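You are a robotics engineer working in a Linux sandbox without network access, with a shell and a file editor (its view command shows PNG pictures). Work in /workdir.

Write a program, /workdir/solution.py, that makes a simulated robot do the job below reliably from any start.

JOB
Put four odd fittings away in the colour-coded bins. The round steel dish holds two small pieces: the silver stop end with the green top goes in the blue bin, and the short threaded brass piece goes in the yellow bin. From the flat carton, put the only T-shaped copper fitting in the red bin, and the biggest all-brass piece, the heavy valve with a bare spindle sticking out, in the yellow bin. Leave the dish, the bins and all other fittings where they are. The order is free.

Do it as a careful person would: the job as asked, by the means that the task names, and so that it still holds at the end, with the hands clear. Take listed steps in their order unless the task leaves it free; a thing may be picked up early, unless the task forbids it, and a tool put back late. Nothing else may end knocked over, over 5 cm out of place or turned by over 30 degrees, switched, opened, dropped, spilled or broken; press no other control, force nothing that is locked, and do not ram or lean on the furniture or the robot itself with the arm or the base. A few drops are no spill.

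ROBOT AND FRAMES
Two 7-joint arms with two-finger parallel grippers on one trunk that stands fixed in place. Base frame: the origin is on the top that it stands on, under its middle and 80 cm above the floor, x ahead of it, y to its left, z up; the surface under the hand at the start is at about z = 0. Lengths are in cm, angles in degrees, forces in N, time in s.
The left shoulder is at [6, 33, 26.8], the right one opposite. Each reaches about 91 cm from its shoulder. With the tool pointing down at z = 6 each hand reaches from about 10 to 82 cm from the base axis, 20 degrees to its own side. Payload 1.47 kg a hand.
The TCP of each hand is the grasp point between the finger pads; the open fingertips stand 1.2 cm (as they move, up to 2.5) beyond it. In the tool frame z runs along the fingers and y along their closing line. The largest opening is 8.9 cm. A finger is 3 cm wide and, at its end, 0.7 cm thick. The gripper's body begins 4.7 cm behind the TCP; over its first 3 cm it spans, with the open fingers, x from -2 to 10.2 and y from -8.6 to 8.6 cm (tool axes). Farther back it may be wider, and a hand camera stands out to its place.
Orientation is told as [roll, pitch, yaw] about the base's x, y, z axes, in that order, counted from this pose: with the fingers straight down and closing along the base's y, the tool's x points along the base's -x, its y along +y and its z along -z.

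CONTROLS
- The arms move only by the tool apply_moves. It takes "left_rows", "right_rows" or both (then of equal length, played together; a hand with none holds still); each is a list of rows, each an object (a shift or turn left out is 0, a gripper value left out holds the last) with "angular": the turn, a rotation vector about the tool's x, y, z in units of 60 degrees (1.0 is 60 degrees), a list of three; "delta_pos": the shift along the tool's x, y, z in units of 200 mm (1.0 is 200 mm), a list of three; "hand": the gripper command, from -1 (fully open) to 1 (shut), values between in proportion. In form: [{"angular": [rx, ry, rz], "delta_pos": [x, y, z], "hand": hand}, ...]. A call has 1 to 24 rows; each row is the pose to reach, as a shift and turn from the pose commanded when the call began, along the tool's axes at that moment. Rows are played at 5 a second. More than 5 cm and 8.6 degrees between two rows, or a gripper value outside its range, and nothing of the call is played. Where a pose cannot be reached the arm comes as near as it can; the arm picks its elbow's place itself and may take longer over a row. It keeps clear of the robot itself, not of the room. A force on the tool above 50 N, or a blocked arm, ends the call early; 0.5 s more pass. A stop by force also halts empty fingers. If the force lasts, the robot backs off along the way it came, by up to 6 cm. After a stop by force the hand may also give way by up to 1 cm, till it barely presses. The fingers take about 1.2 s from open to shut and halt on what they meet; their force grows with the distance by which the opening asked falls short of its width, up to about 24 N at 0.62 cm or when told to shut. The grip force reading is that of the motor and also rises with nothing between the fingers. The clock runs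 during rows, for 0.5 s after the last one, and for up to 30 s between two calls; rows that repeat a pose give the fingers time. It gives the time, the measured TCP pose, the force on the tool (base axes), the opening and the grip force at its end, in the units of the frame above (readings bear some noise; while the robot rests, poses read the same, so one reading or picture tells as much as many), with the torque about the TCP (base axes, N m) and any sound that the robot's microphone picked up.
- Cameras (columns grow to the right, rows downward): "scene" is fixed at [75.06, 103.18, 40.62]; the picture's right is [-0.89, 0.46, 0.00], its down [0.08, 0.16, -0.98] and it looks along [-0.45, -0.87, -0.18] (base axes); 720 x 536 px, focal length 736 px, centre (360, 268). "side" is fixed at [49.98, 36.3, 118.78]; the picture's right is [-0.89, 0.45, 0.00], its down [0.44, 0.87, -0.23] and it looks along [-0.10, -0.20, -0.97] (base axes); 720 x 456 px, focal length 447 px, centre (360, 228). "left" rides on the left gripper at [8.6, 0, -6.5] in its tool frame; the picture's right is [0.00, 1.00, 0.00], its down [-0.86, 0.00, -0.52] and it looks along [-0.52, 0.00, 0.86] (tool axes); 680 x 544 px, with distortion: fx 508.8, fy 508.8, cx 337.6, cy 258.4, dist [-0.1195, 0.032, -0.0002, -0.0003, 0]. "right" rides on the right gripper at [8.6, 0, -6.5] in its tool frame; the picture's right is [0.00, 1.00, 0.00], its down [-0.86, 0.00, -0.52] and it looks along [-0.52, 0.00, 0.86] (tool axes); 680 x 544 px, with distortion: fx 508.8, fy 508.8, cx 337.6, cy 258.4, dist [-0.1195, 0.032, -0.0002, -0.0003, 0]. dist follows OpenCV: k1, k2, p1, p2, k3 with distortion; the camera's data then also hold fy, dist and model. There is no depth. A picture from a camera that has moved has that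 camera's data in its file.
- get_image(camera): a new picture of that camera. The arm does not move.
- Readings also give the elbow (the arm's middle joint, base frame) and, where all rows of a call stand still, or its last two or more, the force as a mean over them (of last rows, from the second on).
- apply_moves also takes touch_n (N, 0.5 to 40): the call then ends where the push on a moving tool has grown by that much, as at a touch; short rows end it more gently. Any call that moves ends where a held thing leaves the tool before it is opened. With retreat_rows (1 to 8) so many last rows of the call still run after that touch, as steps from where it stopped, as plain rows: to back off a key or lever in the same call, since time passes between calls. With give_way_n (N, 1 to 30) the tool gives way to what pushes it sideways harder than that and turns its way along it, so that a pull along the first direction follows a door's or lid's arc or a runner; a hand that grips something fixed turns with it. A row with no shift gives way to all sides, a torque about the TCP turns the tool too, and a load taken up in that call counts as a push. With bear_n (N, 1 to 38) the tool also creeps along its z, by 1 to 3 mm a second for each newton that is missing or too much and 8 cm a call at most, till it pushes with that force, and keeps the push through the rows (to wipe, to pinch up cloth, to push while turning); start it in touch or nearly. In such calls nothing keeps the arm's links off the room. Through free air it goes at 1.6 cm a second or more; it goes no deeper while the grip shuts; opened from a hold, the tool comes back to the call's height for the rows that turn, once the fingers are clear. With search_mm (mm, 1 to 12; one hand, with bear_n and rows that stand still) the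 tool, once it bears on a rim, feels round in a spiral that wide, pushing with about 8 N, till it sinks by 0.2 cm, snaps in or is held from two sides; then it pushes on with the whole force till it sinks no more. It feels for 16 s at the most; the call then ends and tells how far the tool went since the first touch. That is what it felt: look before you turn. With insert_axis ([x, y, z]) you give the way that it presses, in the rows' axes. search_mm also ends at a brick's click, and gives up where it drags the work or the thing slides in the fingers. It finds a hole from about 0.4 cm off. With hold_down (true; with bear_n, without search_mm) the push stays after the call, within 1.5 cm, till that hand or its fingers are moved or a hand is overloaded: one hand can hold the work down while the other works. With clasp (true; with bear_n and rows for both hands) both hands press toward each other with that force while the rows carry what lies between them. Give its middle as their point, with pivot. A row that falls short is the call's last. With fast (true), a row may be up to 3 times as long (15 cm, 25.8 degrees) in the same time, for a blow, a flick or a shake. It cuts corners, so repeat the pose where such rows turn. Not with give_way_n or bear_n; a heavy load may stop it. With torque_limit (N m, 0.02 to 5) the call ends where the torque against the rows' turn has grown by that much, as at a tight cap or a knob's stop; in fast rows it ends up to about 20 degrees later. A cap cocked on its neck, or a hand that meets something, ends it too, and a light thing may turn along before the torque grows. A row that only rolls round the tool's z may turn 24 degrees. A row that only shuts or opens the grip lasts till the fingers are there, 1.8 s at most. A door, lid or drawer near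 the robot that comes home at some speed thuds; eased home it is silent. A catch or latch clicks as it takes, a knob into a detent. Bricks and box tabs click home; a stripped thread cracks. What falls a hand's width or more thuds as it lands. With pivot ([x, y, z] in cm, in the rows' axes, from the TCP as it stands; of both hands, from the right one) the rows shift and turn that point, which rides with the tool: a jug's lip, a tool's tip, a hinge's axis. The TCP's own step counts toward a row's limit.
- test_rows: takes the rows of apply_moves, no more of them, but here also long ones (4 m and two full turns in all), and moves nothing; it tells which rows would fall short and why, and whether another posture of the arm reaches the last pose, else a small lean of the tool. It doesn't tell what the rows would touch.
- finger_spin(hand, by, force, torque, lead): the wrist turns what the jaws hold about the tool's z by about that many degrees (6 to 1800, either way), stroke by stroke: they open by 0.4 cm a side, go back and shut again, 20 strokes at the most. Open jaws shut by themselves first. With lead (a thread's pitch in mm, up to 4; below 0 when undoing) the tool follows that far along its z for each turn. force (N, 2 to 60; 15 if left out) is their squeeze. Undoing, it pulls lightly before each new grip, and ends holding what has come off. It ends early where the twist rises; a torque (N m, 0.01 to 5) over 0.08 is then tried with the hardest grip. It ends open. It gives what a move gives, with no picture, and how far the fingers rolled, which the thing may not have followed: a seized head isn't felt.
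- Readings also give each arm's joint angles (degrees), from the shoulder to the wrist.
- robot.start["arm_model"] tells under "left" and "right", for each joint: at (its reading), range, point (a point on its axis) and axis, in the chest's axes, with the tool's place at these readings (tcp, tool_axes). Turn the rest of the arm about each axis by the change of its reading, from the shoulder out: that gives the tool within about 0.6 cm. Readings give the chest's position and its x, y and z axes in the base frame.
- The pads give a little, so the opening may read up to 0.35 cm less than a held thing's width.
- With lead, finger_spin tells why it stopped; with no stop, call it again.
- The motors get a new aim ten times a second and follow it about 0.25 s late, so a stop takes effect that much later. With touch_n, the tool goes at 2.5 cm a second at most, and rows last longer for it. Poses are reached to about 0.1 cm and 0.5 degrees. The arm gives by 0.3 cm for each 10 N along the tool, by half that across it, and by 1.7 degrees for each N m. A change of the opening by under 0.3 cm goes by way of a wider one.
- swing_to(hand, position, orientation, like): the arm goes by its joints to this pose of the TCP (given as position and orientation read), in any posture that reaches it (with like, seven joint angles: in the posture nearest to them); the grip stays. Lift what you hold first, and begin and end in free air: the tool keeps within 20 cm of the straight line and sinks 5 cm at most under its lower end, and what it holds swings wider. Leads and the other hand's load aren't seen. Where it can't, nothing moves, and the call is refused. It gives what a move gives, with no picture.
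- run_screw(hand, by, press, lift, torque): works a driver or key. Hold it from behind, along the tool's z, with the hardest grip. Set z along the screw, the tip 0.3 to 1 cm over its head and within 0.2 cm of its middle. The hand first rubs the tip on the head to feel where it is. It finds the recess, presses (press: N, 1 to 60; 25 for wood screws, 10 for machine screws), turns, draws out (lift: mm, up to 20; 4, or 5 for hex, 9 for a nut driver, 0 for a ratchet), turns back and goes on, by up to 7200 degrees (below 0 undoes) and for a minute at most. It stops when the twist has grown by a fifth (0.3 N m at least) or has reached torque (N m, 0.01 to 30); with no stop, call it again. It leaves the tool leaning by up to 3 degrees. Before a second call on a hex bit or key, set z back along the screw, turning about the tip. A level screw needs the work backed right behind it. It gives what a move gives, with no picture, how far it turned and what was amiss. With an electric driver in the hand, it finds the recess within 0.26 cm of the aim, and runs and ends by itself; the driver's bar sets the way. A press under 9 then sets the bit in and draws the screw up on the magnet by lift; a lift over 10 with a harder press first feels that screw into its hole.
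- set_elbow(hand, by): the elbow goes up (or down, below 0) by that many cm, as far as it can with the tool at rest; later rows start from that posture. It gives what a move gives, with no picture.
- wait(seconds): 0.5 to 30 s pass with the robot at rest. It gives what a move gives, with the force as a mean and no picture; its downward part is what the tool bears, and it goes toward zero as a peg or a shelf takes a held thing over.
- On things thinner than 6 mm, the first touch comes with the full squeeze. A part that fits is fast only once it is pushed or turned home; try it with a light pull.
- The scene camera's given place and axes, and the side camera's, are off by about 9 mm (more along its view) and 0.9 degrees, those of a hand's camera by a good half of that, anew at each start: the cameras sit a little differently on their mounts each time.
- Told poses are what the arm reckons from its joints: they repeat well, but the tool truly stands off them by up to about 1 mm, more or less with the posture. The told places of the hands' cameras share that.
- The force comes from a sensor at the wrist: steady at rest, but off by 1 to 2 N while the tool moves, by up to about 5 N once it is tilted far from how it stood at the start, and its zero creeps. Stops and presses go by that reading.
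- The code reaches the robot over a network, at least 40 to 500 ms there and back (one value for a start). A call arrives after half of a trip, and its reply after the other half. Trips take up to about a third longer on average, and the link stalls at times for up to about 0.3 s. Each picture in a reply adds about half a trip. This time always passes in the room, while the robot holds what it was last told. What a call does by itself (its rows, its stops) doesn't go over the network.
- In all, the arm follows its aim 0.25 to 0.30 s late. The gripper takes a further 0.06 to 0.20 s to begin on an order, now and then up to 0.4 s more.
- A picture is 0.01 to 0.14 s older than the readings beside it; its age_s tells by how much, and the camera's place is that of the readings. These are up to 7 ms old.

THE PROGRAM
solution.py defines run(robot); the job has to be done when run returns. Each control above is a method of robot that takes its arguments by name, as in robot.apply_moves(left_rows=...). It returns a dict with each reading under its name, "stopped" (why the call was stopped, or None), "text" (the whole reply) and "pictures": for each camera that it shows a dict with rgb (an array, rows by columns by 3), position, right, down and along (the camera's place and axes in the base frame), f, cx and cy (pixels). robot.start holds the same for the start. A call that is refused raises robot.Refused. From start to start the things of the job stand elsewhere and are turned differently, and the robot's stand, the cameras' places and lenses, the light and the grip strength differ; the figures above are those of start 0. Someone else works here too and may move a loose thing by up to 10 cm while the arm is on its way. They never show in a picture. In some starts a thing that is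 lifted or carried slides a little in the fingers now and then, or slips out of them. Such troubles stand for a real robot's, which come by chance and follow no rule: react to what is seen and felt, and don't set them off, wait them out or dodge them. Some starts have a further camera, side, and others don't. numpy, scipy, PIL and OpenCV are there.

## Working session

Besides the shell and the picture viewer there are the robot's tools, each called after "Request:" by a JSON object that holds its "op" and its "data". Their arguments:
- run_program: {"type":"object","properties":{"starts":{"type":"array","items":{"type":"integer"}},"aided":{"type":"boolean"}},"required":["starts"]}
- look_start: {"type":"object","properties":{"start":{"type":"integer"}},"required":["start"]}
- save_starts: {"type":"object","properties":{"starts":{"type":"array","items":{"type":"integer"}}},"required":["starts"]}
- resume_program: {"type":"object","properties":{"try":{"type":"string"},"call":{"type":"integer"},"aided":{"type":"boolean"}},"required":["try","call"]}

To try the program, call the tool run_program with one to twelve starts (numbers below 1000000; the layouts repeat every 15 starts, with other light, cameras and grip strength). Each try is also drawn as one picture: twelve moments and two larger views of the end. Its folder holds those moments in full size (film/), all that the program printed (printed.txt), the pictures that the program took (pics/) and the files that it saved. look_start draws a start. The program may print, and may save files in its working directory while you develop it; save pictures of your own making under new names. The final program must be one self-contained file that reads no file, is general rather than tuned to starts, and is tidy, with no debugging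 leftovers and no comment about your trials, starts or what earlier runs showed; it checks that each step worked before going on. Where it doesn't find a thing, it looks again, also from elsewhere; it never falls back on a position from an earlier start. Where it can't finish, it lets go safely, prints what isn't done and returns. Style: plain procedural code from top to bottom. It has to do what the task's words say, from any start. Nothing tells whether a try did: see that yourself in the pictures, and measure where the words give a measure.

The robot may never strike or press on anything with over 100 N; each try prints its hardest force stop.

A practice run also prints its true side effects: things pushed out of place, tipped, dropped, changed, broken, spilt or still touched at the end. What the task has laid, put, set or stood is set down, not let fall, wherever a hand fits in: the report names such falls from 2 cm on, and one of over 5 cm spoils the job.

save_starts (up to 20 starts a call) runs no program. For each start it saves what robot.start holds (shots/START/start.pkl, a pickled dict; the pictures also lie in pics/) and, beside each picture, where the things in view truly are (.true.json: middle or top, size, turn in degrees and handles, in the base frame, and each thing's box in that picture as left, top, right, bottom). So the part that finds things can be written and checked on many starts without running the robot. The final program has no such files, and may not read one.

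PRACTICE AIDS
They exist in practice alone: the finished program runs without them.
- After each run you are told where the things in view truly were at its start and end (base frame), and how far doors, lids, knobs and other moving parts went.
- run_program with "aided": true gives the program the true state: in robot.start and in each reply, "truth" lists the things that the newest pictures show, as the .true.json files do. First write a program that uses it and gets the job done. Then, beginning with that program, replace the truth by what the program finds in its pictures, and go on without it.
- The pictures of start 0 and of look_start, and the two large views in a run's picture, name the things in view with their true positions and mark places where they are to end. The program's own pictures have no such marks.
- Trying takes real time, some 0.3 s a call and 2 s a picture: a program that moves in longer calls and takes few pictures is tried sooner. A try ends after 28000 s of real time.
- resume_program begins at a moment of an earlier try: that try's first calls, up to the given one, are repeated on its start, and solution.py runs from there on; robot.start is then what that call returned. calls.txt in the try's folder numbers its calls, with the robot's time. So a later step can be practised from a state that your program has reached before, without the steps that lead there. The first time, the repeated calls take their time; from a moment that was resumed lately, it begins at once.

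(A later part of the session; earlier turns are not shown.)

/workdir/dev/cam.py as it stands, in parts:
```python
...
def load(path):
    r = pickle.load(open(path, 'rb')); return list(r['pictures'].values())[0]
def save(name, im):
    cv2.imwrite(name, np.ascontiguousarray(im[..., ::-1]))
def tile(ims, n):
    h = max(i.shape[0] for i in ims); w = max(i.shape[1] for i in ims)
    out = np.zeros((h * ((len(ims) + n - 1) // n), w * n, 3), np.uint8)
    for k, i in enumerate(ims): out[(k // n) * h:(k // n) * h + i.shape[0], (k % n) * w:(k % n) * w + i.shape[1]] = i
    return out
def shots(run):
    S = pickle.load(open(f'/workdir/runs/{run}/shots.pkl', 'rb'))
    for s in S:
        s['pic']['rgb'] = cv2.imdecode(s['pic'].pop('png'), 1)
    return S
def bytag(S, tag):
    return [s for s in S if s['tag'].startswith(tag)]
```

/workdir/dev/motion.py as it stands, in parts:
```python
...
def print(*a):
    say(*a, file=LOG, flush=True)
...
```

```bash
cd /workdir; ls; ls dev runs shots | head -100; cat dev/motion.py
```

```text
dev
pics
runs
shots
solution.py
start0
dev:
aided2.py
cam.py
lib0.py
m_right0.png
m_right1.png
m_side0.png
m_side1.png
motion.py
slips.py
v.png
v2.png

runs:
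002_start0
003_start0
004_start0
005_start0
006_start4
007_start1
007_start8
008_start15
008_start17
008_start18
008_start19
008_start20
008_start21
008_start22
008_start24
008_start25
008_start26
008_start27
008_start29

shots:
0
1
10
11
12
13
14
2
3
4
5
6
7
8
9
import pickle, time
import cv2
import numpy as np
from scipy.spatial import cKDTree
from scipy.spatial.transform import Rotation

DOWN = np.diag([-1.0, 1.0, -1.0])
FULL_OPENING = 8.9
BIN_LENGTH, BIN_WIDTH, BIN_RIM, BIN_LIP, BIN_FLOOR = 23.5, 14.6, 12.5, 6.9, 0.4
state = {}

def turn(yaw):
    return Rotation.from_euler('z', yaw, degrees=True).as_matrix()

def tool_axes(pose):
    return Rotation.from_euler('yz', [pose[4], pose[3]], degrees=True).as_matrix() @ DOWN

def shoulder(hand):
    return np.array(state['robot'].start['arm_model'][hand]['point'][0][:2])

def bearing(hand, place):
    d = np.asarray(place[:2]) - shoulder(hand)
    return np.degrees(np.arctan2(d[1], d[0]))

def hand_pose(hand):
    r = state['reading']
    place = r[hand + '_position']
    _, tilt, yaw = r[hand + '_orientation']
    wrist = r[hand + '_joint angles'][6] * (1 if hand == 'left' else -1)
    yaw += 360 * round((bearing(hand, place) + wrist - 180 - yaw) / 360)
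    return np.array([*place, yaw, tilt])

def make_pose(hand, place, yaw, tilt):
    yaw += 360 * round((bearing(hand, place) - 180 - yaw) / 360)
    return np.array([*place, yaw, tilt], float)

def at_height(pose, z):
    return np.array([pose[0], pose[1], z, pose[3], pose[4]])

def rows_for(hand, poses):
    r = state['reading']
    axes = Rotation.from_euler('xyz', r[hand + '_orientation'], degrees=True).as_matrix() @ DOWN
    return [{'delta_pos': (axes.T @ (p[:3] - r[hand + '_position']) / 20).tolist(),
             'angular': (Rotation.from_matrix(axes.T @ tool_axes(p)).as_rotvec(degrees=True) / 60).tolist()} for p in poses]

def measure(path, step, angle):
    d = np.diff(path, axis=0)
    lengths = np.maximum(np.linalg.norm(d[:, :3], axis=1) / step, np.linalg.norm(d[:, 3:], axis=1) / angle)
    return np.concatenate([[0], np.cumsum(lengths + 1e-6)])

def along(path, marks, where):
    return np.stack([np.interp(where, marks, path[:, k]) for k in range(5)], 1)

def play(hand, rows, **options):
    r = state['reading'] = state['robot'].apply_moves(**{hand + '_rows': rows}, **options)
    log(hand, len(rows), options)
    return r

def move(hand, poses, step=4.0, **options):
    path = np.array([hand_pose(hand), *poses])
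    marks = measure(path, step, 7.5)
    legs = int(marks[-1] // 21.5) + 1
    for leg in range(legs):
        n = int(np.ceil(marks[-1] / legs)) + 2
        speeds = np.minimum(np.minimum(np.arange(1, n + 1), np.arange(n, 0, -1)), 3) if n > 4 else np.ones(n)
        where = (leg + np.cumsum(speeds) / speeds.sum()) * marks[-1] / legs
        goals = along(path, marks, where)
        r = play(hand, rows_for(hand, goals), **options)
        if r['stopped'] or np.linalg.norm(hand_pose(hand)[:3] - goals[-1][:3]) > 1.0:
            return False
    return True

def reachable(hand, poses):
    path = np.array([hand_pose(hand), *poses])
    marks = measure(path, 30, 40)
    where = np.unique(np.concatenate([marks[1:], np.arange(1, marks[-1])]))[-24:]
    text = state['robot'].test_rows(**{hand + '_rows': rows_for(hand, along(path, marks, where))})['text']
    if 'every row is in reach' not in text: print('   unreachable', np.round(poses[-1], 1), text[:200])
    return 'every row is in reach' in text

def around_shoulder(hand, a, b, depth=2):
    line = a + np.linspace(0, 1, 21)[:, None] * (b - a)
    radii = np.linalg.norm(line[:, :2] - shoulder(hand), axis=1)
    if depth == 0 or radii.min() > min(radii[0], radii[-1], 26) - 2:
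        return [b]
    via = (a + b) / 2
    via[:2] = shoulder(hand) + 26 * turn((bearing(hand, a) + bearing(hand, b)) / 2)[:2, 0]
    return around_shoulder(hand, a, via, depth - 1) + around_shoulder(hand, via, b, depth - 1)

def route(hand, goal, height):
    start = hand_pose(hand)
    a, b = at_height(start, max(height, start[2])), at_height(goal, max(height, goal[2]))
    return [a, *around_shoulder(hand, a, b), goal]

def set_opening(hand, width):
    r = play(hand, [{'hand': float(np.clip(1 - 2 * width / FULL_OPENING, -1, 1))}] * 2)
    return r[hand + '_gripper_width']

def fingertip(width):
    return np.sqrt(5.5 ** 2 - (width / 2 - 0.9) ** 2) - 3.0

def outline(corners, spacing=0.5):
    corners = np.array(corners, float)
    return np.concatenate([np.linspace(a, b, int(np.linalg.norm(b - a) / spacing) + 2) for a, b in zip(corners, corners[1:])])

def hand_points(width):
    tip, inner, knuckle = fingertip(width), width / 2, 5.3 + 0.43 * width
    quarter = [outline([(0, inner, tip), (1.5, inner, tip), (1.5, inner + 0.8, tip), (0, inner + 0.8, tip)]),
               outline([(1.5, inner, tip), (1.5, inner, tip - 4.3)]),
               outline([(0, inner + 1.4, tip - 1), (1.5, inner + 1.4, tip - 1), (1.5, inner + 1.4, tip - 4.3), (0.8, inner + 2.0, tip - 4.5), (0.8, knuckle, tip - 6.8), (0.8, knuckle, tip - 8.2), (0.8, 5.2, -9)]),
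               outline([(0, 5.2, -4.7), (2.2, 5.0, -4.7), (2.5, 4.2, -4.7), (2.5, 0, -4.7), (3.8, 0, -15), (4.2, 0, -22)]),
               outline([(2.4, 4.8, -4.7), (3.2, 4.4, -15)])]
    half = np.concatenate(quarter + [q * [-1, 1, 1] for q in quarter] + [
        outline([(-3.0, 1.7, -8.2), (-5.8, 1.7, -8.2), (-5.8, 0, -8.2), (-5.8, 1.7, -8.2), (-5.8, 1.7, -12.8)]),
        outline([(3.6, 0.5, -11.8), (7.2, 1.4, -8.2), (9.5, 1.4, -6.5), (9.5, 0, -6.5), (9.5, 1.4, -6.5), (11.2, 1.4, -8.6)])])
    return np.concatenate([half, half * [1, -1, 1]])

def cylinder_points(parts):
    points = []
    for a, b, radius in parts:
        a, b = np.array(a, float), np.array(b, float)
        u, v = np.linalg.svd((b - a)[None])[2][1:]
        angles = np.linspace(0, 2 * np.pi, 12, endpoint=False)[:, None]
        ring = radius * (np.cos(angles) * u + np.sin(angles) * v)
        points += [c + ring for c in outline([a, b], 0.8)]
    return np.concatenate(points)

CELL, MAP_CORNER, MAP_SHAPE = 0.2, np.array([-20.0, -70.0]), (600, 800)
MARGINS = (0, 0.2, 0.4, 0.6, 0.8, 1.0, 1.4)

def cells(points):
    index = np.rint((points[..., :2] - MAP_CORNER) / CELL).astype(int)
    return np.clip(index[..., 0], 0, MAP_SHAPE[0] - 1), np.clip(index[..., 1], 0, MAP_SHAPE[1] - 1)

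def bin_points(box):
    l, w = BIN_LENGTH / 2, BIN_WIDTH / 2
    walls = [outline([(d - l, w - 1.3, BIN_RIM), (d - l, w - d, BIN_RIM), (l - d, w - d, BIN_RIM), (l - d, d - w, BIN_RIM), (d - l, d - w, BIN_RIM), (d - l, 1.3 - w, BIN_RIM)], 0.1) for d in (-0.3, 0, 0.2)]
    lip = [outline([(d - l, w, BIN_LIP), (d - l, -w, BIN_LIP)], 0.1) for d in (0, 0.3, 0.6)]
    return np.concatenate(walls + lip) @ turn(box[2]).T + [box[0], box[1], 0]

def height_maps(points):
    heights = np.full(MAP_SHAPE, -5.0, np.float32)
    np.maximum.at(heights, cells(points), points[:, 2])
    discs = [cv2.getStructuringElement(cv2.MORPH_ELLIPSE, (2 * round(m / CELL) + 3,) * 2) for m in MARGINS]
    return [cv2.dilate(heights, disc) + 0.4 * m for disc, m in zip(discs, MARGINS)]

def clearance(points, places, maps):
    room = np.zeros(len(places))
    left = np.arange(len(places))
    for k, (margin, heights) in enumerate(zip(MARGINS, maps)):
        where = places[left, None] + points
        depth = np.maximum(heights[cells(where)] - where[..., 2], 0)
        hit = depth.max(1) > 0
        room[left] = np.where(hit, (MARGINS[k - 1] + 0.2 if k else 0) - np.minimum(depth.sum(1) / 200, 0.19 if k else 3), margin + 0.2)
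        left = left[~hit]
        if not len(left): break
    return room

TEE = [((0, -4.45, 0), (0, 4.45, 0), 1.85), ((0, 0, 0), (4.65, 0, 0), 1.85)]
VALVE = [((0, 1.7, 0), (0, 3.2, -0.3), 2.1), ((0, -1.8, 0.2), (0, -3.4, 0.35), 2.7), ((0, -1.8, 0), (0, 1.8, 0), 1.7), ((0, 0, 0), (4.0, 0, -1.0), 1.55), ((4, 0, -1), (6.1, 0, -1.5), 0.7)]
NIPPLE = [((0, -1.5, 0), (0, 1.5, 0), 1.1)]
STOP = [((0, 0, -1.65), (0, 0, 1.65), 1.3)]

last = {}
say = print
LOG = open('log.txt', 'w')
def print(*a):
    say(*a, file=LOG, flush=True)
def log(hand, n, options):
    r = state['reading']
    print(f"  t={r['t']} {hand} n={n} {options or ''} pos={r[hand+'_position']} ori={r[hand+'_orientation']} w={r[hand+'_gripper_width']} gf={r[hand+'_gripper_force']} F={r[hand+'_wrist_force']} J={np.round(r[hand+'_joint angles']).astype(int).tolist()}", (r['stopped'] or '')[:90].replace('the force on the tool changed by as much as was asked; the comman','TOUCH'), *[f'{k}: {v}' for k, v in r.items() if 'sound' in k or 'reach' in k or 'hear' in k])
    watch(r)

def watch(r):
    for t in r.get('truth', []):
        if 'size' not in t: continue
        key = t['name']
        if key == 'parts bin':
            key = 'red' if t['centre'][1] < 26 else 'yellow' if t['centre'][1] < 43 else 'blue'
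        elif key not in ('test clamp', 'copper tee', 'gate valve', 'brass nipple', 'press stop end', 'steel parts dish'): continue
        now = (t['centre'], t['yaw'], t['tilt'])
        if key in last and (np.linalg.norm(np.subtract(now[0], last[key][0])) > 0.15 or abs(now[1] - last[key][1]) > 2): print('      truth', key, now)
        last[key] = now
```

```bash
cd /workdir; cat dev/aided2.py; cat dev/cam.py
```

```text
shots = []
def snap(cam, tag):
    r = state['robot'].get_image(camera=cam); watch(r)
    p = dict(r['pictures'][cam]); p['png'] = cv2.imencode('.png', p.pop('rgb'))[1]
    shots.append(dict(tag=tag, cam=cam, pic=p, truth=dict(last), all=r['truth'], reading={k: v for k, v in state['reading'].items() if k not in ('pictures', 'truth', 'text')}))
    return r

def true_piece(name):
    c, yaw, tilt = last[name]
    c = np.array(c)
    d = turn(yaw)[:, 0]
    if name == 'copper tee': return c - 1.4 * d, yaw, TEE, [((0, -3.8, 0), 0, 3.6), ((0, 3.8, 0), 0, 3.6)], 1.85
    if name == 'gate valve': return c - 1.62 * d + [0, 0, 0.4], yaw, VALVE, [((0, 0.1, 0.3), 90, 6.6)], 2.4
    if name == 'brass nipple': return c, yaw, NIPPLE, [((0, 0, 0), 0, 2.4), ((0, 0, 0), 90, 3.0)], 1.1
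    return c, yaw, STOP, [((0, 0, 0.9), a, 2.2) for a in (45, 60, 30, 90, 120, 150, 0)], 1.65

def view(hand, target, distance, yaw, tilt=20):
    pose = make_pose(hand, target, yaw, tilt)
    R = tool_axes(pose)
    pose[:3] -= R @ (np.array([8.6, 0, -6.5]) + distance * np.array([-0.52, 0, 0.856]))
    return pose

def views(hand, pose, tag, base=3.0, height=22, n=3):
    if np.linalg.norm(hand_pose(hand)[:2] - pose[:2]) > 12: height = 35
    move(hand, route(hand, pose, height)); snap(hand, tag + '0')
    for k, d in enumerate([(-base * 0.87, base / 2, 0), (-base * 0.87, -base / 2, 0)][:n - 1]):
        move(hand, [pose + [*(turn(pose[3]) @ d), 0, 0]]); snap(hand, tag + str(k + 1))

def box_of(colour):
    c, byaw, _ = last[colour]
    return np.array([c[0], c[1], byaw + 90])

def do(name, hand, colour, lookyaw):
    print('=====', name)
    for attempt in range(3):
        set_opening(hand, 8.9)
        centre = true_piece(name)[0]
        if centre[2] < -3: return
        views(hand, view(hand, centre, 25, lookyaw), name + ' close')
        centre, yaw, parts, grasps, rest = true_piece(name)
        floor = centre[2] - rest
        chosen = None
        for tilt in (20, 10, 0):
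            options = []
            for point, direction, width in grasps:
                for flip in (-90, 90):
                    g = centre + turn(yaw) @ point
                    pose = make_pose(hand, g, yaw + direction + flip, tilt)
                    R = tool_axes(pose)
                    pose[:3] = g - R[:, 2] * (fingertip(width) - 0.9)
                    lowest = (pose[:3] + hand_points(width) @ R.T)[:, 2].min()
                    pose[2] += max(0, floor + 0.3 - lowest)
                    held = (centre + cylinder_points(parts) @ turn(yaw).T - pose[:3]) @ R
                    if held[:, 0].max() > 3.8: continue
                    options.append((abs(pose[3] - lookyaw), pose, held, width))
            for _, pose, held, width in sorted(options, key=lambda o: o[0]):
                if reachable(hand, route(hand, at_height(pose, 18), 18) + [pose]):
                    chosen = pose; break
            if chosen is not None: break
        if chosen is None: say(name, 'no grasp'); return
        print('grasp', np.round(pose, 1), width)
        set_opening(hand, width + (0.8 if name == 'gate valve' else 1.6))
        move(hand, route(hand, at_height(pose, 18), 18) + [at_height(pose, pose[2] + 6)])
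        snap(hand, name + ' hover')
        if np.linalg.norm(true_piece(name)[0] - centre) > 0.3:
            say(name, 'MOVED', centre, true_piece(name)[:2]); print('MOVED'); move(hand, [at_height(pose, 22)]); continue
        move(hand, [pose], step=1.0, touch_n=5)
        snap(hand, name + ' down')
        w = set_opening(hand, 0)
        if w < width - 1:
            say(name, 'MISSED'); print('MISSED'); set_opening(hand, width + 1.5); move(hand, [at_height(pose, 22)]); snap(hand, name + ' missed'); continue
        move(hand, [at_height(pose, pose[2] + 5)], step=1.5)
        move(hand, [at_height(pose, 20)], step=3)
        snap(hand, name + ' lifted')
        if state['reading'][hand + '_gripper_width'] < 1:
            say(name, 'LOST', state['reading']['t']); print('LOST'); snap('side', name + ' lost'); continue
        for again in range(3):
            box = box_of(colour)
            inside = {'red': [(1.5, -2.5, 1.3), (8.5, 3.0, 1.3)], 'blue': [(1.5, 2.4, 1.4), (-1.5, 2.4, 1.4), (1.5, -0.8, 1.4), (6.8, 1.4, 3.8)], 'yellow': state.get('in yellow', [])}[colour]
            pts = [[*(box[:2] + turn(box[2])[:2, :2] @ (a + r * np.cos(t), b + r * np.sin(t))), 4.3] for a, b, rr in inside for r in np.arange(0, rr, 0.2) for t in np.arange(0, 6.3, 0.1)]
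            maps = height_maps(np.concatenate([bin_points(box_of(c)) for c in ('red', 'yellow', 'blue')] + [np.reshape(pts, (-1, 3))]))
            options = []
            grid = np.array([(a, b, 0) for a in np.arange(-9, 9.1, 1.0) for b in np.arange(-5, 5.1, 0.25)])
            for dy in (-90, 90):
                for tilt in (20, 23):
                    p = make_pose(hand, [*box[:2], 0], box[2] + dy, tilt)
                    R = tool_axes(p)
                    body = np.concatenate([hand_points(width + 1.0), held]) @ R.T
                    places = grid @ turn(box[2]).T + [*box[:2], BIN_FLOOR - (held @ R.T)[:, 2].min()]
                    room = clearance(body, places, maps)
                    k = np.argmax(room + 0.002 * grid[:, 0] * (-1 if name == 'brass nipple' else 0) - 0.001 * np.abs(grid[:, 0]))
                    options.append((room[k] - 0.5 * (R[1, 0] < 0), room[k], make_pose(hand, places[k], p[3], tilt), grid[k]))
            options.sort(key=lambda o: -o[0])
            print('options', [(round(o[1], 2), o[2][3:].tolist(), o[3][:2].tolist()) for o in options])
            for _, room, put, g in options:
                if reachable(hand, route(hand, at_height(put, 20), 20) + [put]): break
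            move(hand, route(hand, at_height(put, 20), 20), step=3)
            snap(hand, name + ' over bin')
            if np.linalg.norm(box_of(colour) - box) < 0.3: break
            say(colour, 'BIN MOVED'); print('BIN MOVED')
        if state['reading'][hand + '_gripper_width'] < 1:
            say(name, 'LOST', state['reading']['t']); print('LOST'); snap('side', name + ' lost'); continue
        print('put', np.round(put, 1), room, g)
        move(hand, [at_height(put, 15)], step=3)
        move(hand, [at_height(put, put[2] + 1.0)], step=2, touch_n=5) and move(hand, [at_height(put, put[2] - 1)], step=0.3, touch_n=3)
        set_opening(hand, state['reading'][hand + '_gripper_width'] + 1.0)
        move(hand, [at_height(hand_pose(hand), 22)], step=2)
        set_opening(hand, 8.9)
        views(hand, view(hand, [*box[:2], 2], 33, put[3]), name + ' after')
        if colour == 'yellow': state['in yellow'] = [(g[0], g[1], 4 if name == 'gate valve' else 2)]
        return

def run(robot):
    state['robot'] = robot; state['reading'] = robot.start; watch(robot.start)
    try:
        snap('left', 'start'); snap('right', 'start')
        views('right', view('right', [45, -15, 4], 45, -30, 20), 'survey carton', 5, 33)
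        views('left', view('left', [38, 55, 0], 50, -90, 20), 'survey far', 5, 33)
        views('left', view('left', [30, 20, 0], 50, -90, 20), 'survey near', 5, 33)
        do('brass nipple', 'left', 'yellow', -160)
        do('press stop end', 'left', 'blue', -135)
        do('gate valve', 'left', 'yellow', -264)
        move('left', route('left', make_pose('left', [33, 48, 35], -150, 0), 35))
        do('copper tee', 'right', 'red', -10)
    finally:
        pickle.dump(shots, open('shots.pkl', 'wb'))
import numpy as np, pickle, cv2
def proj(p, X):
    X = np.asarray(X, float) - p['position']
    x, y, z = X @ p['right'], X @ p['down'], X @ p['along']
    x, y = x / z, y / z
    d = p.get('dist')
    if d is not None:
        r2 = x * x + y * y
        k = 1 + d[0] * r2 + d[1] * r2 * r2 + d[4] * r2 ** 3
        x, y = x * k + 2 * d[2] * x * y + d[3] * (r2 + 2 * x * x), y * k + d[2] * (r2 + 2 * y * y) + 2 * d[3] * x * y
    return np.stack([p['f'] * x + p['cx'], p.get('fy', p['f']) * y + p['cy']], -1)
def warp(p, o, a, b, ar, br, res):
    A, B = np.meshgrid(np.arange(*ar, res), np.arange(*br, res))
    X = np.array(o) + A[..., None] * np.array(a) + B[..., None] * np.array(b)
    uv = proj(p, X).astype(np.float32)
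    return cv2.remap(np.ascontiguousarray(p['rgb']), uv[..., 0], uv[..., 1], cv2.INTER_LINEAR)
def grid(im, ar, br, res, every=2, col=(0,255,0)):
    im = im.copy(); ov = im.copy()
    for a in range(int(np.ceil(ar[0])), int(ar[1]) + 1):
        if a % every: continue
        u = int(round((a - ar[0]) / res)); cv2.line(ov, (u, 0), (u, im.shape[0]), col, 1); cv2.putText(im, str(a), (u + 1, 10), 0, 0.35, (255, 0, 255)); cv2.putText(ov, str(a), (u + 1, 10), 0, 0.35, (255, 0, 255))
    for b in range(int(np.ceil(br[0])), int(br[1]) + 1):
        if b % every: continue
        v = int(round((b - br[0]) / res)); cv2.line(ov, (0, v), (im.shape[1], v), col, 1); cv2.putText(im, str(b), (0, v - 1), 0, 0.35, (255, 0, 255)); cv2.putText(ov, str(b), (0, v - 1), 0, 0.35, (255, 0, 255))
    return cv2.addWeighted(im, 0.7, ov, 0.3, 0)
def load(path):
    r = pickle.load(open(path, 'rb')); return list(r['pictures'].values())[0]
def save(name, im):
    cv2.imwrite(name, np.ascontiguousarray(im[..., ::-1]))
def tile(ims, n):
    h = max(i.shape[0] for i in ims); w = max(i.shape[1] for i in ims)
    out = np.zeros((h * ((len(ims) + n - 1) // n), w * n, 3), np.uint8)
    for k, i in enumerate(ims): out[(k // n) * h:(k // n) * h + i.shape[0], (k % n) * w:(k % n) * w + i.shape[1]] = i
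    return out
def shots(run):
    S = pickle.load(open(f'/workdir/runs/{run}/shots.pkl', 'rb'))
    for s in S:
        s['pic']['rgb'] = cv2.imdecode(s['pic'].pop('png'), 1)
    return S
def bytag(S, tag):
    return [s for s in S if s['tag'].startswith(tag)]
```

```bash
cd /workdir/dev; python -c "
from cam import *
S=shots('008_start15')
print([s['tag'] for s in S])
ims=[bytag(S,t)[0]['pic']['rgb'] for t in ['survey carton0','survey far0','survey near0','brass nipple close0','gate valve close0','copper tee close0']]
save('v.png',tile(ims,3))
ims=[s['pic']['rgb'] for s in bytag(S,'start')]
save('v2.png',tile(ims,2))
"
```

```text
['start', 'start', 'survey carton0', 'survey carton1', 'survey carton2', 'survey far0', 'survey far1', 'survey far2', 'survey near0', 'survey near1', 'survey near2', 'brass nipple close0', 'brass nipple close1', 'brass nipple close2', 'brass nipple hover', 'brass nipple down', 'brass nipple lifted', 'brass nipple over bin', 'brass nipple after0', 'brass nipple after1', 'brass nipple after2', 'press stop end close0', 'press stop end close1', 'press stop end close2', 'press stop end hover', 'press stop end down', 'press stop end lifted', 'press stop end over bin', 'press stop end after0', 'press stop end after1', 'press stop end after2', 'gate valve close0', 'gate valve close1', 'gate valve close2', 'gate valve hover', 'gate valve down', 'gate valve lifted', 'gate valve over bin', 'gate valve after0', 'gate valve after1', 'gate valve after2', 'copper tee close0', 'copper tee close1', 'copper tee close2', 'copper tee hover', 'copper tee down', 'copper tee lifted', 'copper tee over bin', 'copper tee after0', 'copper tee after1', 'copper tee after2']
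```

View /workdir/dev/v.png

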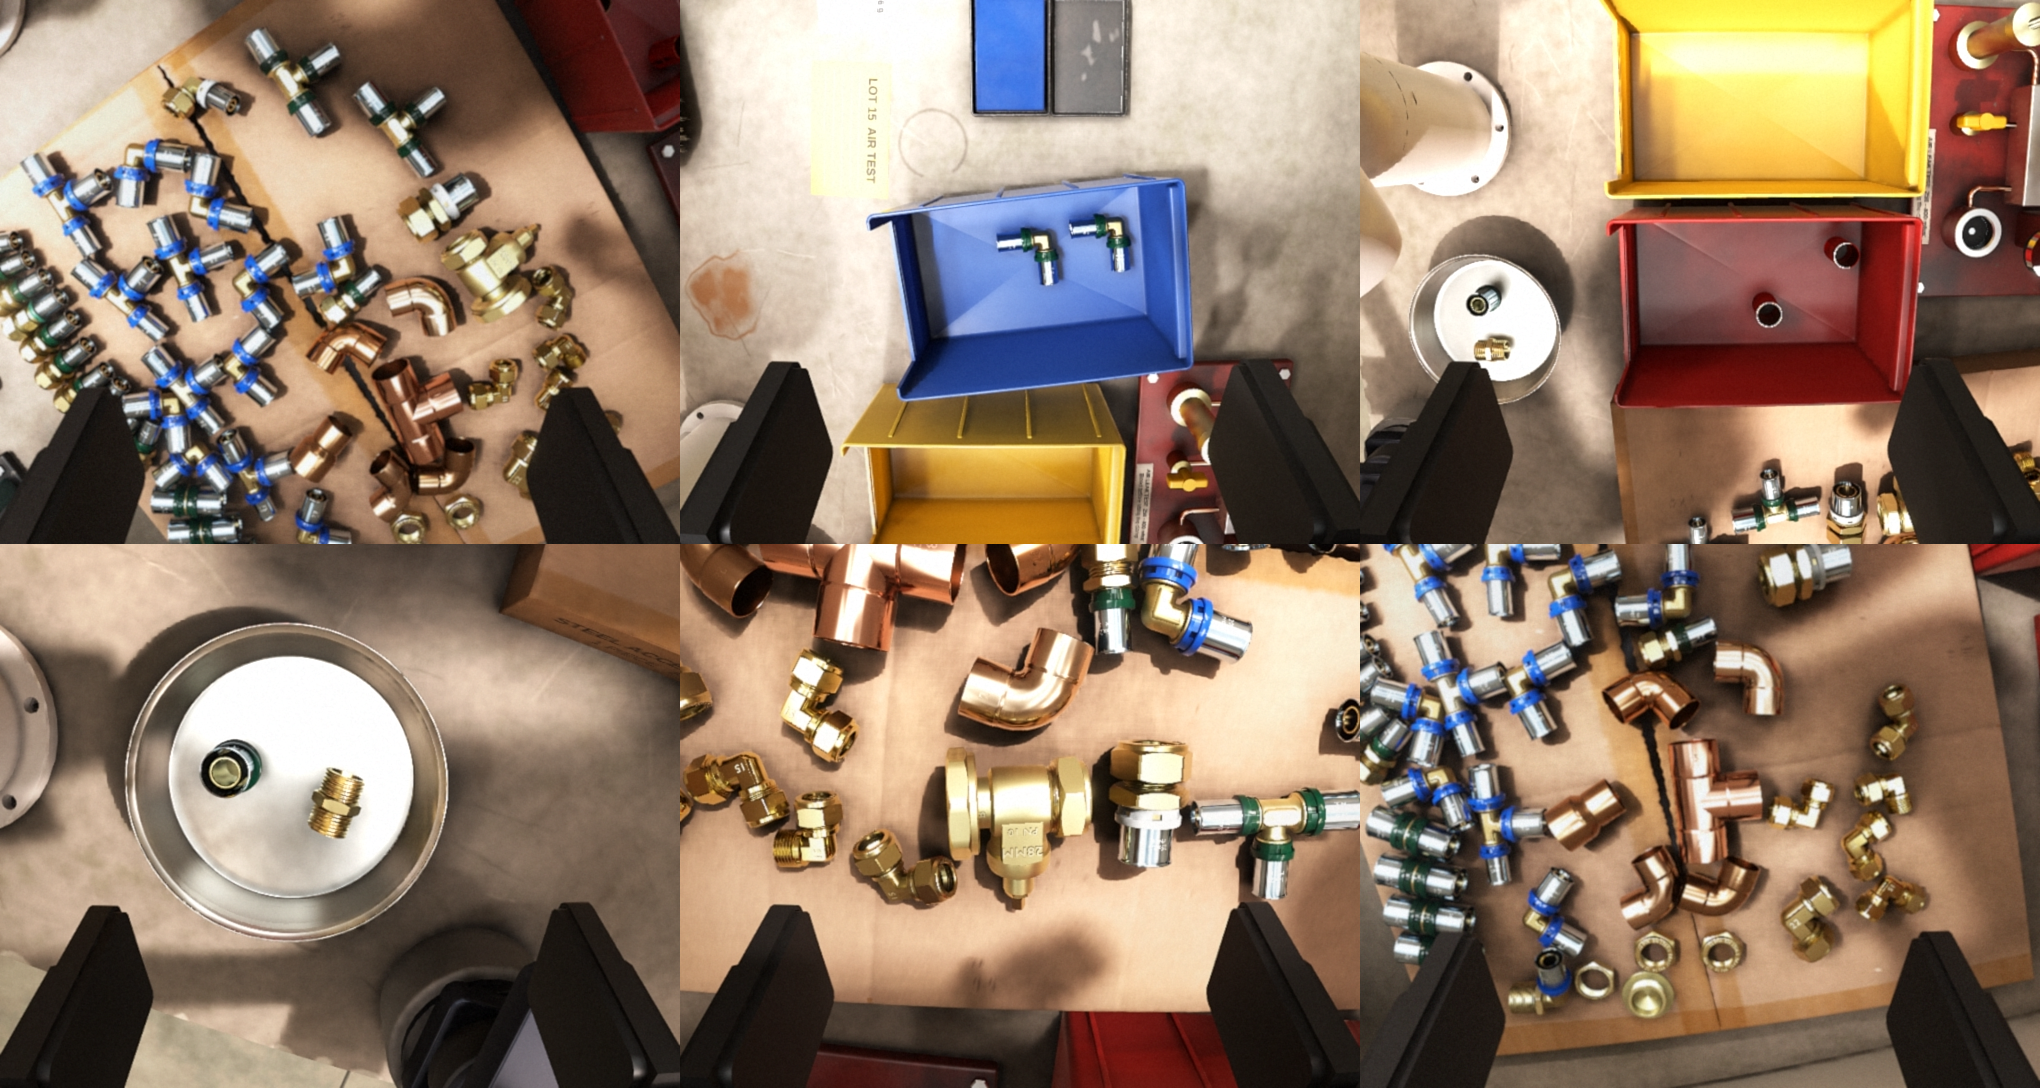

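View /workdir/start0/pics/000_side.png

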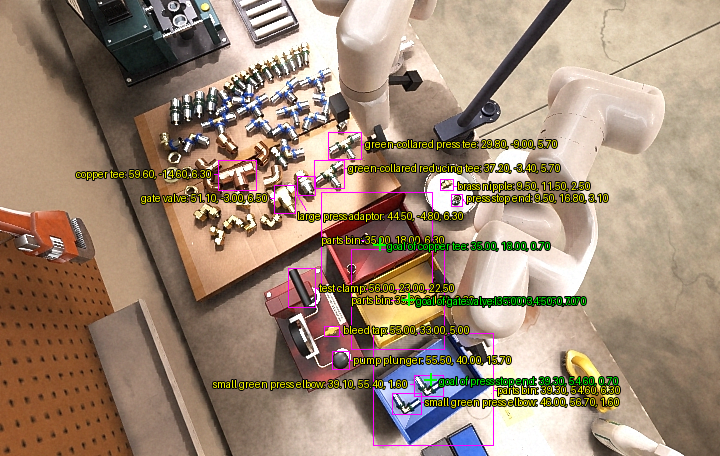

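View /workdir/start0/pics/000_scene.png

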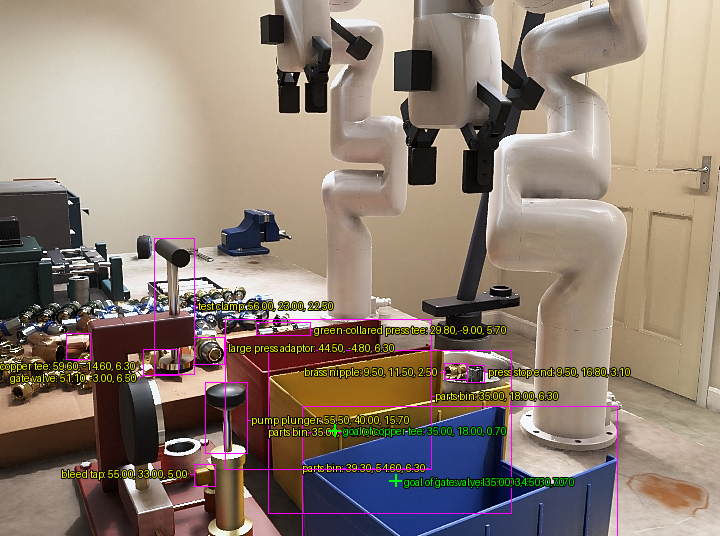

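```bash
cd /workdir; python - <<'E'
import json,glob,pickle,numpy as np
for k in range(15):
    T={}
    for f in glob.glob(f'shots/{k}/pics/*.true.json'):
        d=json.load(open(f))
        L=d if isinstance(d,list) else d.get('things',d.get('truth',[]))
        for t in L:
            if 'size' not in t: continue
            n=t['name']
            if n=='parts bin': n='red' if t['centre'][1]<26 else 'yellow' if t['centre'][1]<43 else 'blue'
            T[n]=(t['centre'][0],t['centre'][1],round(t['yaw']))
    s=pickle.load(open(f'shots/{k}/start.pkl','rb'))
    print(k,[T.get(n) for n in ('copper tee','gate valve','brass nipple','press stop end','red','yellow','blue')], list(s['pictures']), s['left_position'], s['right_position'])
E
python - <<'E'
import pickle
s=pickle.load(open('/workdir/shots/4/start.pkl','rb'))
print(s['arm_model']['left']); print(s['arm_model']['right']); print([k for k in s]); print(s['chest position'] if 'chest position' in s else '')
E
```

```text
0 [(59.6, -14.6, 84), (51.1, -3.0, 96), (9.5, 11.5, -90), (9.5, 16.8, -90), (35.0, 18.0, -90), (35.0, 34.5, -90), (39.3, 54.6, -84)] ['scene', 'right', 'left', 'side'] [32.66, 41.81, 35.9] [31.89, 3.26, 43.57]
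1 [(59.6, -14.6, 84), (51.1, -3.0, 96), (9.5, 11.5, -90), (9.5, 16.8, -90), (35.0, 18.0, -90), (35.0, 34.5, -90), (51.3, 59.5, 91)] ['scene', 'right', 'left', 'side'] [33.61, 31.86, 34.55] [39.14, 1.42, 38.49]
2 [(59.6, -14.6, 84), (51.1, -3.0, 96), (9.5, 11.5, -90), (9.5, 16.8, -90), (35.0, 18.0, -90), (35.0, 34.5, -90), (48.4, 52.9, -96)] ['scene', 'right', 'left', 'side'] [40.87, 42.03, 40.65] [31.8, 4.1, 39.12]
3 [(59.6, -14.6, 84), (51.1, -3.0, 96), (9.5, 11.5, -90), (9.5, 16.8, -90), (35.0, 18.0, -90), (35.0, 34.5, -90), (57.5, 55.8, -104)] ['scene', 'right', 'left', 'side'] [33.5, 32.04, 35.48] [39.13, 1.21, 38.66]
4 [(54.6, -14.6, 84), (46.1, -3.0, 96), (4.5, 11.5, -90), (4.5, 16.8, -90), (30.0, 18.0, -90), (30.0, 34.5, -90), (40.6, 55.6, 84)] ['scene', 'right', 'left', 'side'] [33.62, 47.06, 35.88] [31.92, 2.72, 37.14]
5 [(59.6, -14.6, 84), (51.1, -3.0, 96), (9.5, 11.5, -90), (9.5, 16.8, -90), (35.0, 18.0, -90), (35.0, 34.5, -90), (45.5, 53.8, 81)] ['scene', 'right', 'left', 'side'] [29.11, 39.55, 41.35] [31.94, 2.71, 42.63]
6 [(59.6, -14.6, 84), (51.1, -3.0, 96), (9.5, 11.5, -90), (9.5, 16.8, -90), (35.0, 18.0, -90), (35.0, 34.5, -90), (38.6, 53.9, 92)] ['scene', 'right', 'left', 'side'] [36.29, 46.41, 36.58] [31.81, 4.24, 43.97]
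7 [(59.6, -14.6, 84), (51.1, -3.0, 96), (9.5, 11.5, -90), (9.5, 16.8, -90), (35.0, 18.0, -90), (35.0, 34.5, -90), (44.2, 54.7, -95)] ['scene', 'right', 'left', 'side'] [36.08, 40.32, 38.85] [46.25, 0.03, 35.52]
8 [(59.6, -14.6, 84), (51.1, -3.0, 96), (9.5, 11.5, -90), (9.5, 16.8, -90), (35.0, 18.0, -90), (35.0, 34.5, -90), (17.9, 52.1, 91)] ['scene', 'right', 'left', 'side'] [40.91, 52.62, 41.2] [39.15, -0.29, 41.6]
9 [(54.6, -14.6, 84), (46.1, -3.0, 96), (4.5, 11.5, -90), (4.5, 16.8, -90), (30.0, 18.0, -90), (30.0, 34.5, -90), (37.3, 56.3, 79)] ['scene', 'right', 'left', 'side'] [33.07, 40.19, 39.82] [46.31, 1.34, 35.91]
10 [(59.6, -14.6, 84), (51.1, -3.0, 96), (9.5, 11.5, -90), (9.5, 16.8, -90), (35.0, 18.0, -90), (35.0, 34.5, -90), (38.4, 57.2, 93)] ['scene', 'right', 'left', 'side'] [36.3, 45.29, 36.78] [46.34, 0.52, 37.07]
11 [(59.6, -14.6, 84), (51.1, -3.0, 96), (9.5, 11.5, -90), (9.5, 16.8, -90), (35.0, 18.0, -90), (35.0, 34.5, -90), (43.6, 54.6, -103)] ['scene', 'right', 'left', 'side'] [33.37, 44.62, 39.95] [39.15, 0.13, 39.44]
12 [(54.6, -14.6, 84), (46.1, -3.0, 96), (4.5, 11.5, -90), (4.5, 16.8, -90), (30.0, 18.0, -90), (30.0, 34.5, -90), (22.4, 51.4, -90)] ['scene', 'right', 'left', 'side'] [37.81, 53.03, 38.93] [46.24, 0.49, 36.76]
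13 [(59.6, -14.6, 84), (51.1, -3.0, 96), (9.5, 11.5, -90), (9.5, 16.8, -90), (35.0, 18.0, -90), (35.0, 34.5, -90), (46.2, 57.5, -91)] ['scene', 'right', 'left', 'side'] [36.74, 41.82, 39.92] [39.1, 2.82, 37.22]
14 [(59.6, -14.6, 84), (51.1, -3.0, 96), (9.5, 11.5, -90), (9.5, 16.8, -90), (35.0, 18.0, -90), (35.0, 34.5, -90), (41.7, 51.7, 94)] ['scene', 'right', 'left', 'side'] [44.36, 47.6, 40.9] [31.94, 2.65, 40.4]
{'at': [-51.34, -34.25, 16.82, 124.72, 9.38, 88.31, 142.38], 'range': [[-175.0, 175.0], [-116.0, 118.0], [-175.0, 175.0], [-3.0, 181.0], [-175.0, 175.0], [-95.0, 178.0], [-175.0, 175.0]], 'point': [[6.0, 33.0, 0.0], [6.0, 33.0, 0.0], [-4.3, 20.13, 24.22], [-0.52, 22.42, 27.05], [27.56, 42.42, 33.74], [27.56, 42.42, 33.74], [33.59, 47.07, 24.05]], 'axis': [[0.0, 0.0, -1.0], [-0.7808, 0.6247, 0.0], [0.3516, 0.4394, -0.8266], [-0.5979, 0.7848, 0.1629], [-0.7923, -0.6095, 0.028], [-0.6097, 0.7926, 0.0], [-0.0012, -0.0009, 1.0]], 'slides': [False, False, False, False, False, False, False], 'tcp': [33.61, 47.08, 9.07], 'tool_axes': [[-1.0, 0.0009, -0.0012], [0.0009, 1.0, 0.0009], [0.0012, 0.0009, -1.0]]}
{'at': [46.96, -6.75, 6.48, 100.79, 0.79, 85.87, -126.58], 'range': [[-175.0, 175.0], [-116.0, 118.0], [-175.0, 175.0], [-3.0, 181.0], [-175.0, 175.0], [-95.0, 178.0], [-175.0, 175.0]], 'point': [[6.0, -33.0, 0.0], [6.0, -33.0, 0.0], [3.65, -35.52, 29.1], [6.75, -31.33, 29.71], [27.39, -3.42, 35.01], [27.39, -3.42, 35.01], [31.93, 2.69, 25.32]], 'axis': [[0.0, 0.0, 1.0], [-0.7309, 0.6824, 0.0], [-0.0803, -0.086, 0.9931], [-0.8028, 0.5961, -0.0133], [0.5954, 0.8003, -0.0711], [-0.8023, 0.597, 0.0004], [0.0003, 0.0011, -1.0]], 'slides': [False, False, False, False, False, False, False], 'tcp': [31.93, 2.71, 10.34], 'tool_axes': [[-1.0, 0.0013, -0.0003], [0.0013, 1.0,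 0.0011], [0.0003, 0.0011, -1.0]]}
['stopped', 'text', 't', 'left_position', 'left_orientation', 'left_wrist_force', 'left_moment', 'left_gripper_width', 'left_gripper_force', 'left_joint angles', 'left_elbow', 'right_position', 'right_orientation', 'right_wrist_force', 'right_moment', 'right_gripper_width', 'right_gripper_force', 'right_joint angles', 'right_elbow', 'chest position', 'chest axes', 'pictures', 'arm_model']
[-0.01, -0.01, 26.79]
```

```bash
cd /workdir/dev; cat > data.py <<'E'
import glob, os, pickle, numpy as np, cv2
from cam import save, tile
RUNS=['007_start1','007_start8']+['008_start%d'%k for k in (15,17,19,20,21,22,24,25,26,27,29)]
def raw(run):
    S = pickle.load(open(f'/workdir/runs/{run}/shots.pkl', 'rb'))
    return S
def get(S, tag):
    out=[]
    for s in S:
        if s['tag'].startswith(tag):
            if 'png' in s['pic']: s['pic']['rgb']=cv2.imdecode(s['pic'].pop('png'),1)
            out.append(s)
    return out
E
python - <<'E'
from data import *
ims=[]
for run in RUNS[2:6]:
    S=raw(run)
    L=[s for s in get(S,'') if s['cam']=='left' and s['reading']['left_gripper_width']>8.8]
    p=L[0]['pic']; print(run,len(L),{k:(np.round(v,4) if k!='model' else v) for k,v in p.items() if k in('f','fy','cx','cy','dist','age_s')},p['rgb'].shape)
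    m=np.max([s['pic']['rgb'] for s in L[:7]],0)
    ims.append(cv2.resize((255*(m[320:]/255.)**0.6).astype(np.uint8),None,fx=1.4,fy=1.4))
save('v.png',tile(ims,2))
import json
for k in (0,3,7):
    for f in sorted(glob.glob(f'/workdir/shots/{k}/pics/*side.true.json')):
        d=json.load(open(f)); L=d if isinstance(d,list) else d.get('things',d.get('truth',[]))
        print(k,[(t['name'],t['size']) for t in L if t['name'] in('copper tee','gate valve','brass nipple','press stop end','steel parts dish')])
E
```

```text
008_start15 25 {'f': np.float64(508.8), 'cx': np.float64(337.6), 'cy': np.float64(258.4), 'fy': np.float64(508.8), 'dist': array([-0.1195,  0.032 , -0.0002, -0.0003,  0.    ]), 'age_s': np.float64(0.037)} (544, 680, 3)
008_start17 25 {'f': np.float64(508.8), 'cx': np.float64(337.6), 'cy': np.float64(258.4), 'fy': np.float64(508.8), 'dist': array([-0.1195,  0.032 , -0.0002, -0.0003,  0.    ]), 'age_s': np.float64(0.038)} (544, 680, 3)
008_start19 25 {'f': np.float64(508.8), 'cx': np.float64(337.6), 'cy': np.float64(258.4), 'fy': np.float64(508.8), 'dist': array([-0.1195,  0.032 , -0.0002, -0.0003,  0.    ]), 'age_s': np.float64(0.023)} (544, 680, 3)
008_start20 25 {'f': np.float64(508.8), 'cx': np.float64(337.6), 'cy': np.float64(258.4), 'fy': np.float64(508.8), 'dist': array([-0.1195,  0.032 , -0.0002, -0.0003,  0.    ]), 'age_s': np.float64(0.039)} (544, 680, 3)
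0 [('press stop end', [2.6, 2.6, 3.3]), ('brass nipple', [2.5, 2.2, 3.0]), ('copper tee', [6.5, 3.7, 8.9]), ('gate valve', [7.6, 4.1, 5.6])]
3 [('press stop end', [2.6, 2.6, 3.3]), ('brass nipple', [2.5, 2.2, 3.0]), ('copper tee', [6.5, 3.7, 8.9]), ('gate valve', [7.6, 4.1, 5.6])]
7 [('press stop end', [2.6, 2.6, 3.3]), ('brass nipple', [2.5, 2.2, 3.0]), ('copper tee', [6.5, 3.7, 8.9]), ('gate valve', [7.6, 4.1, 5.6])]
```

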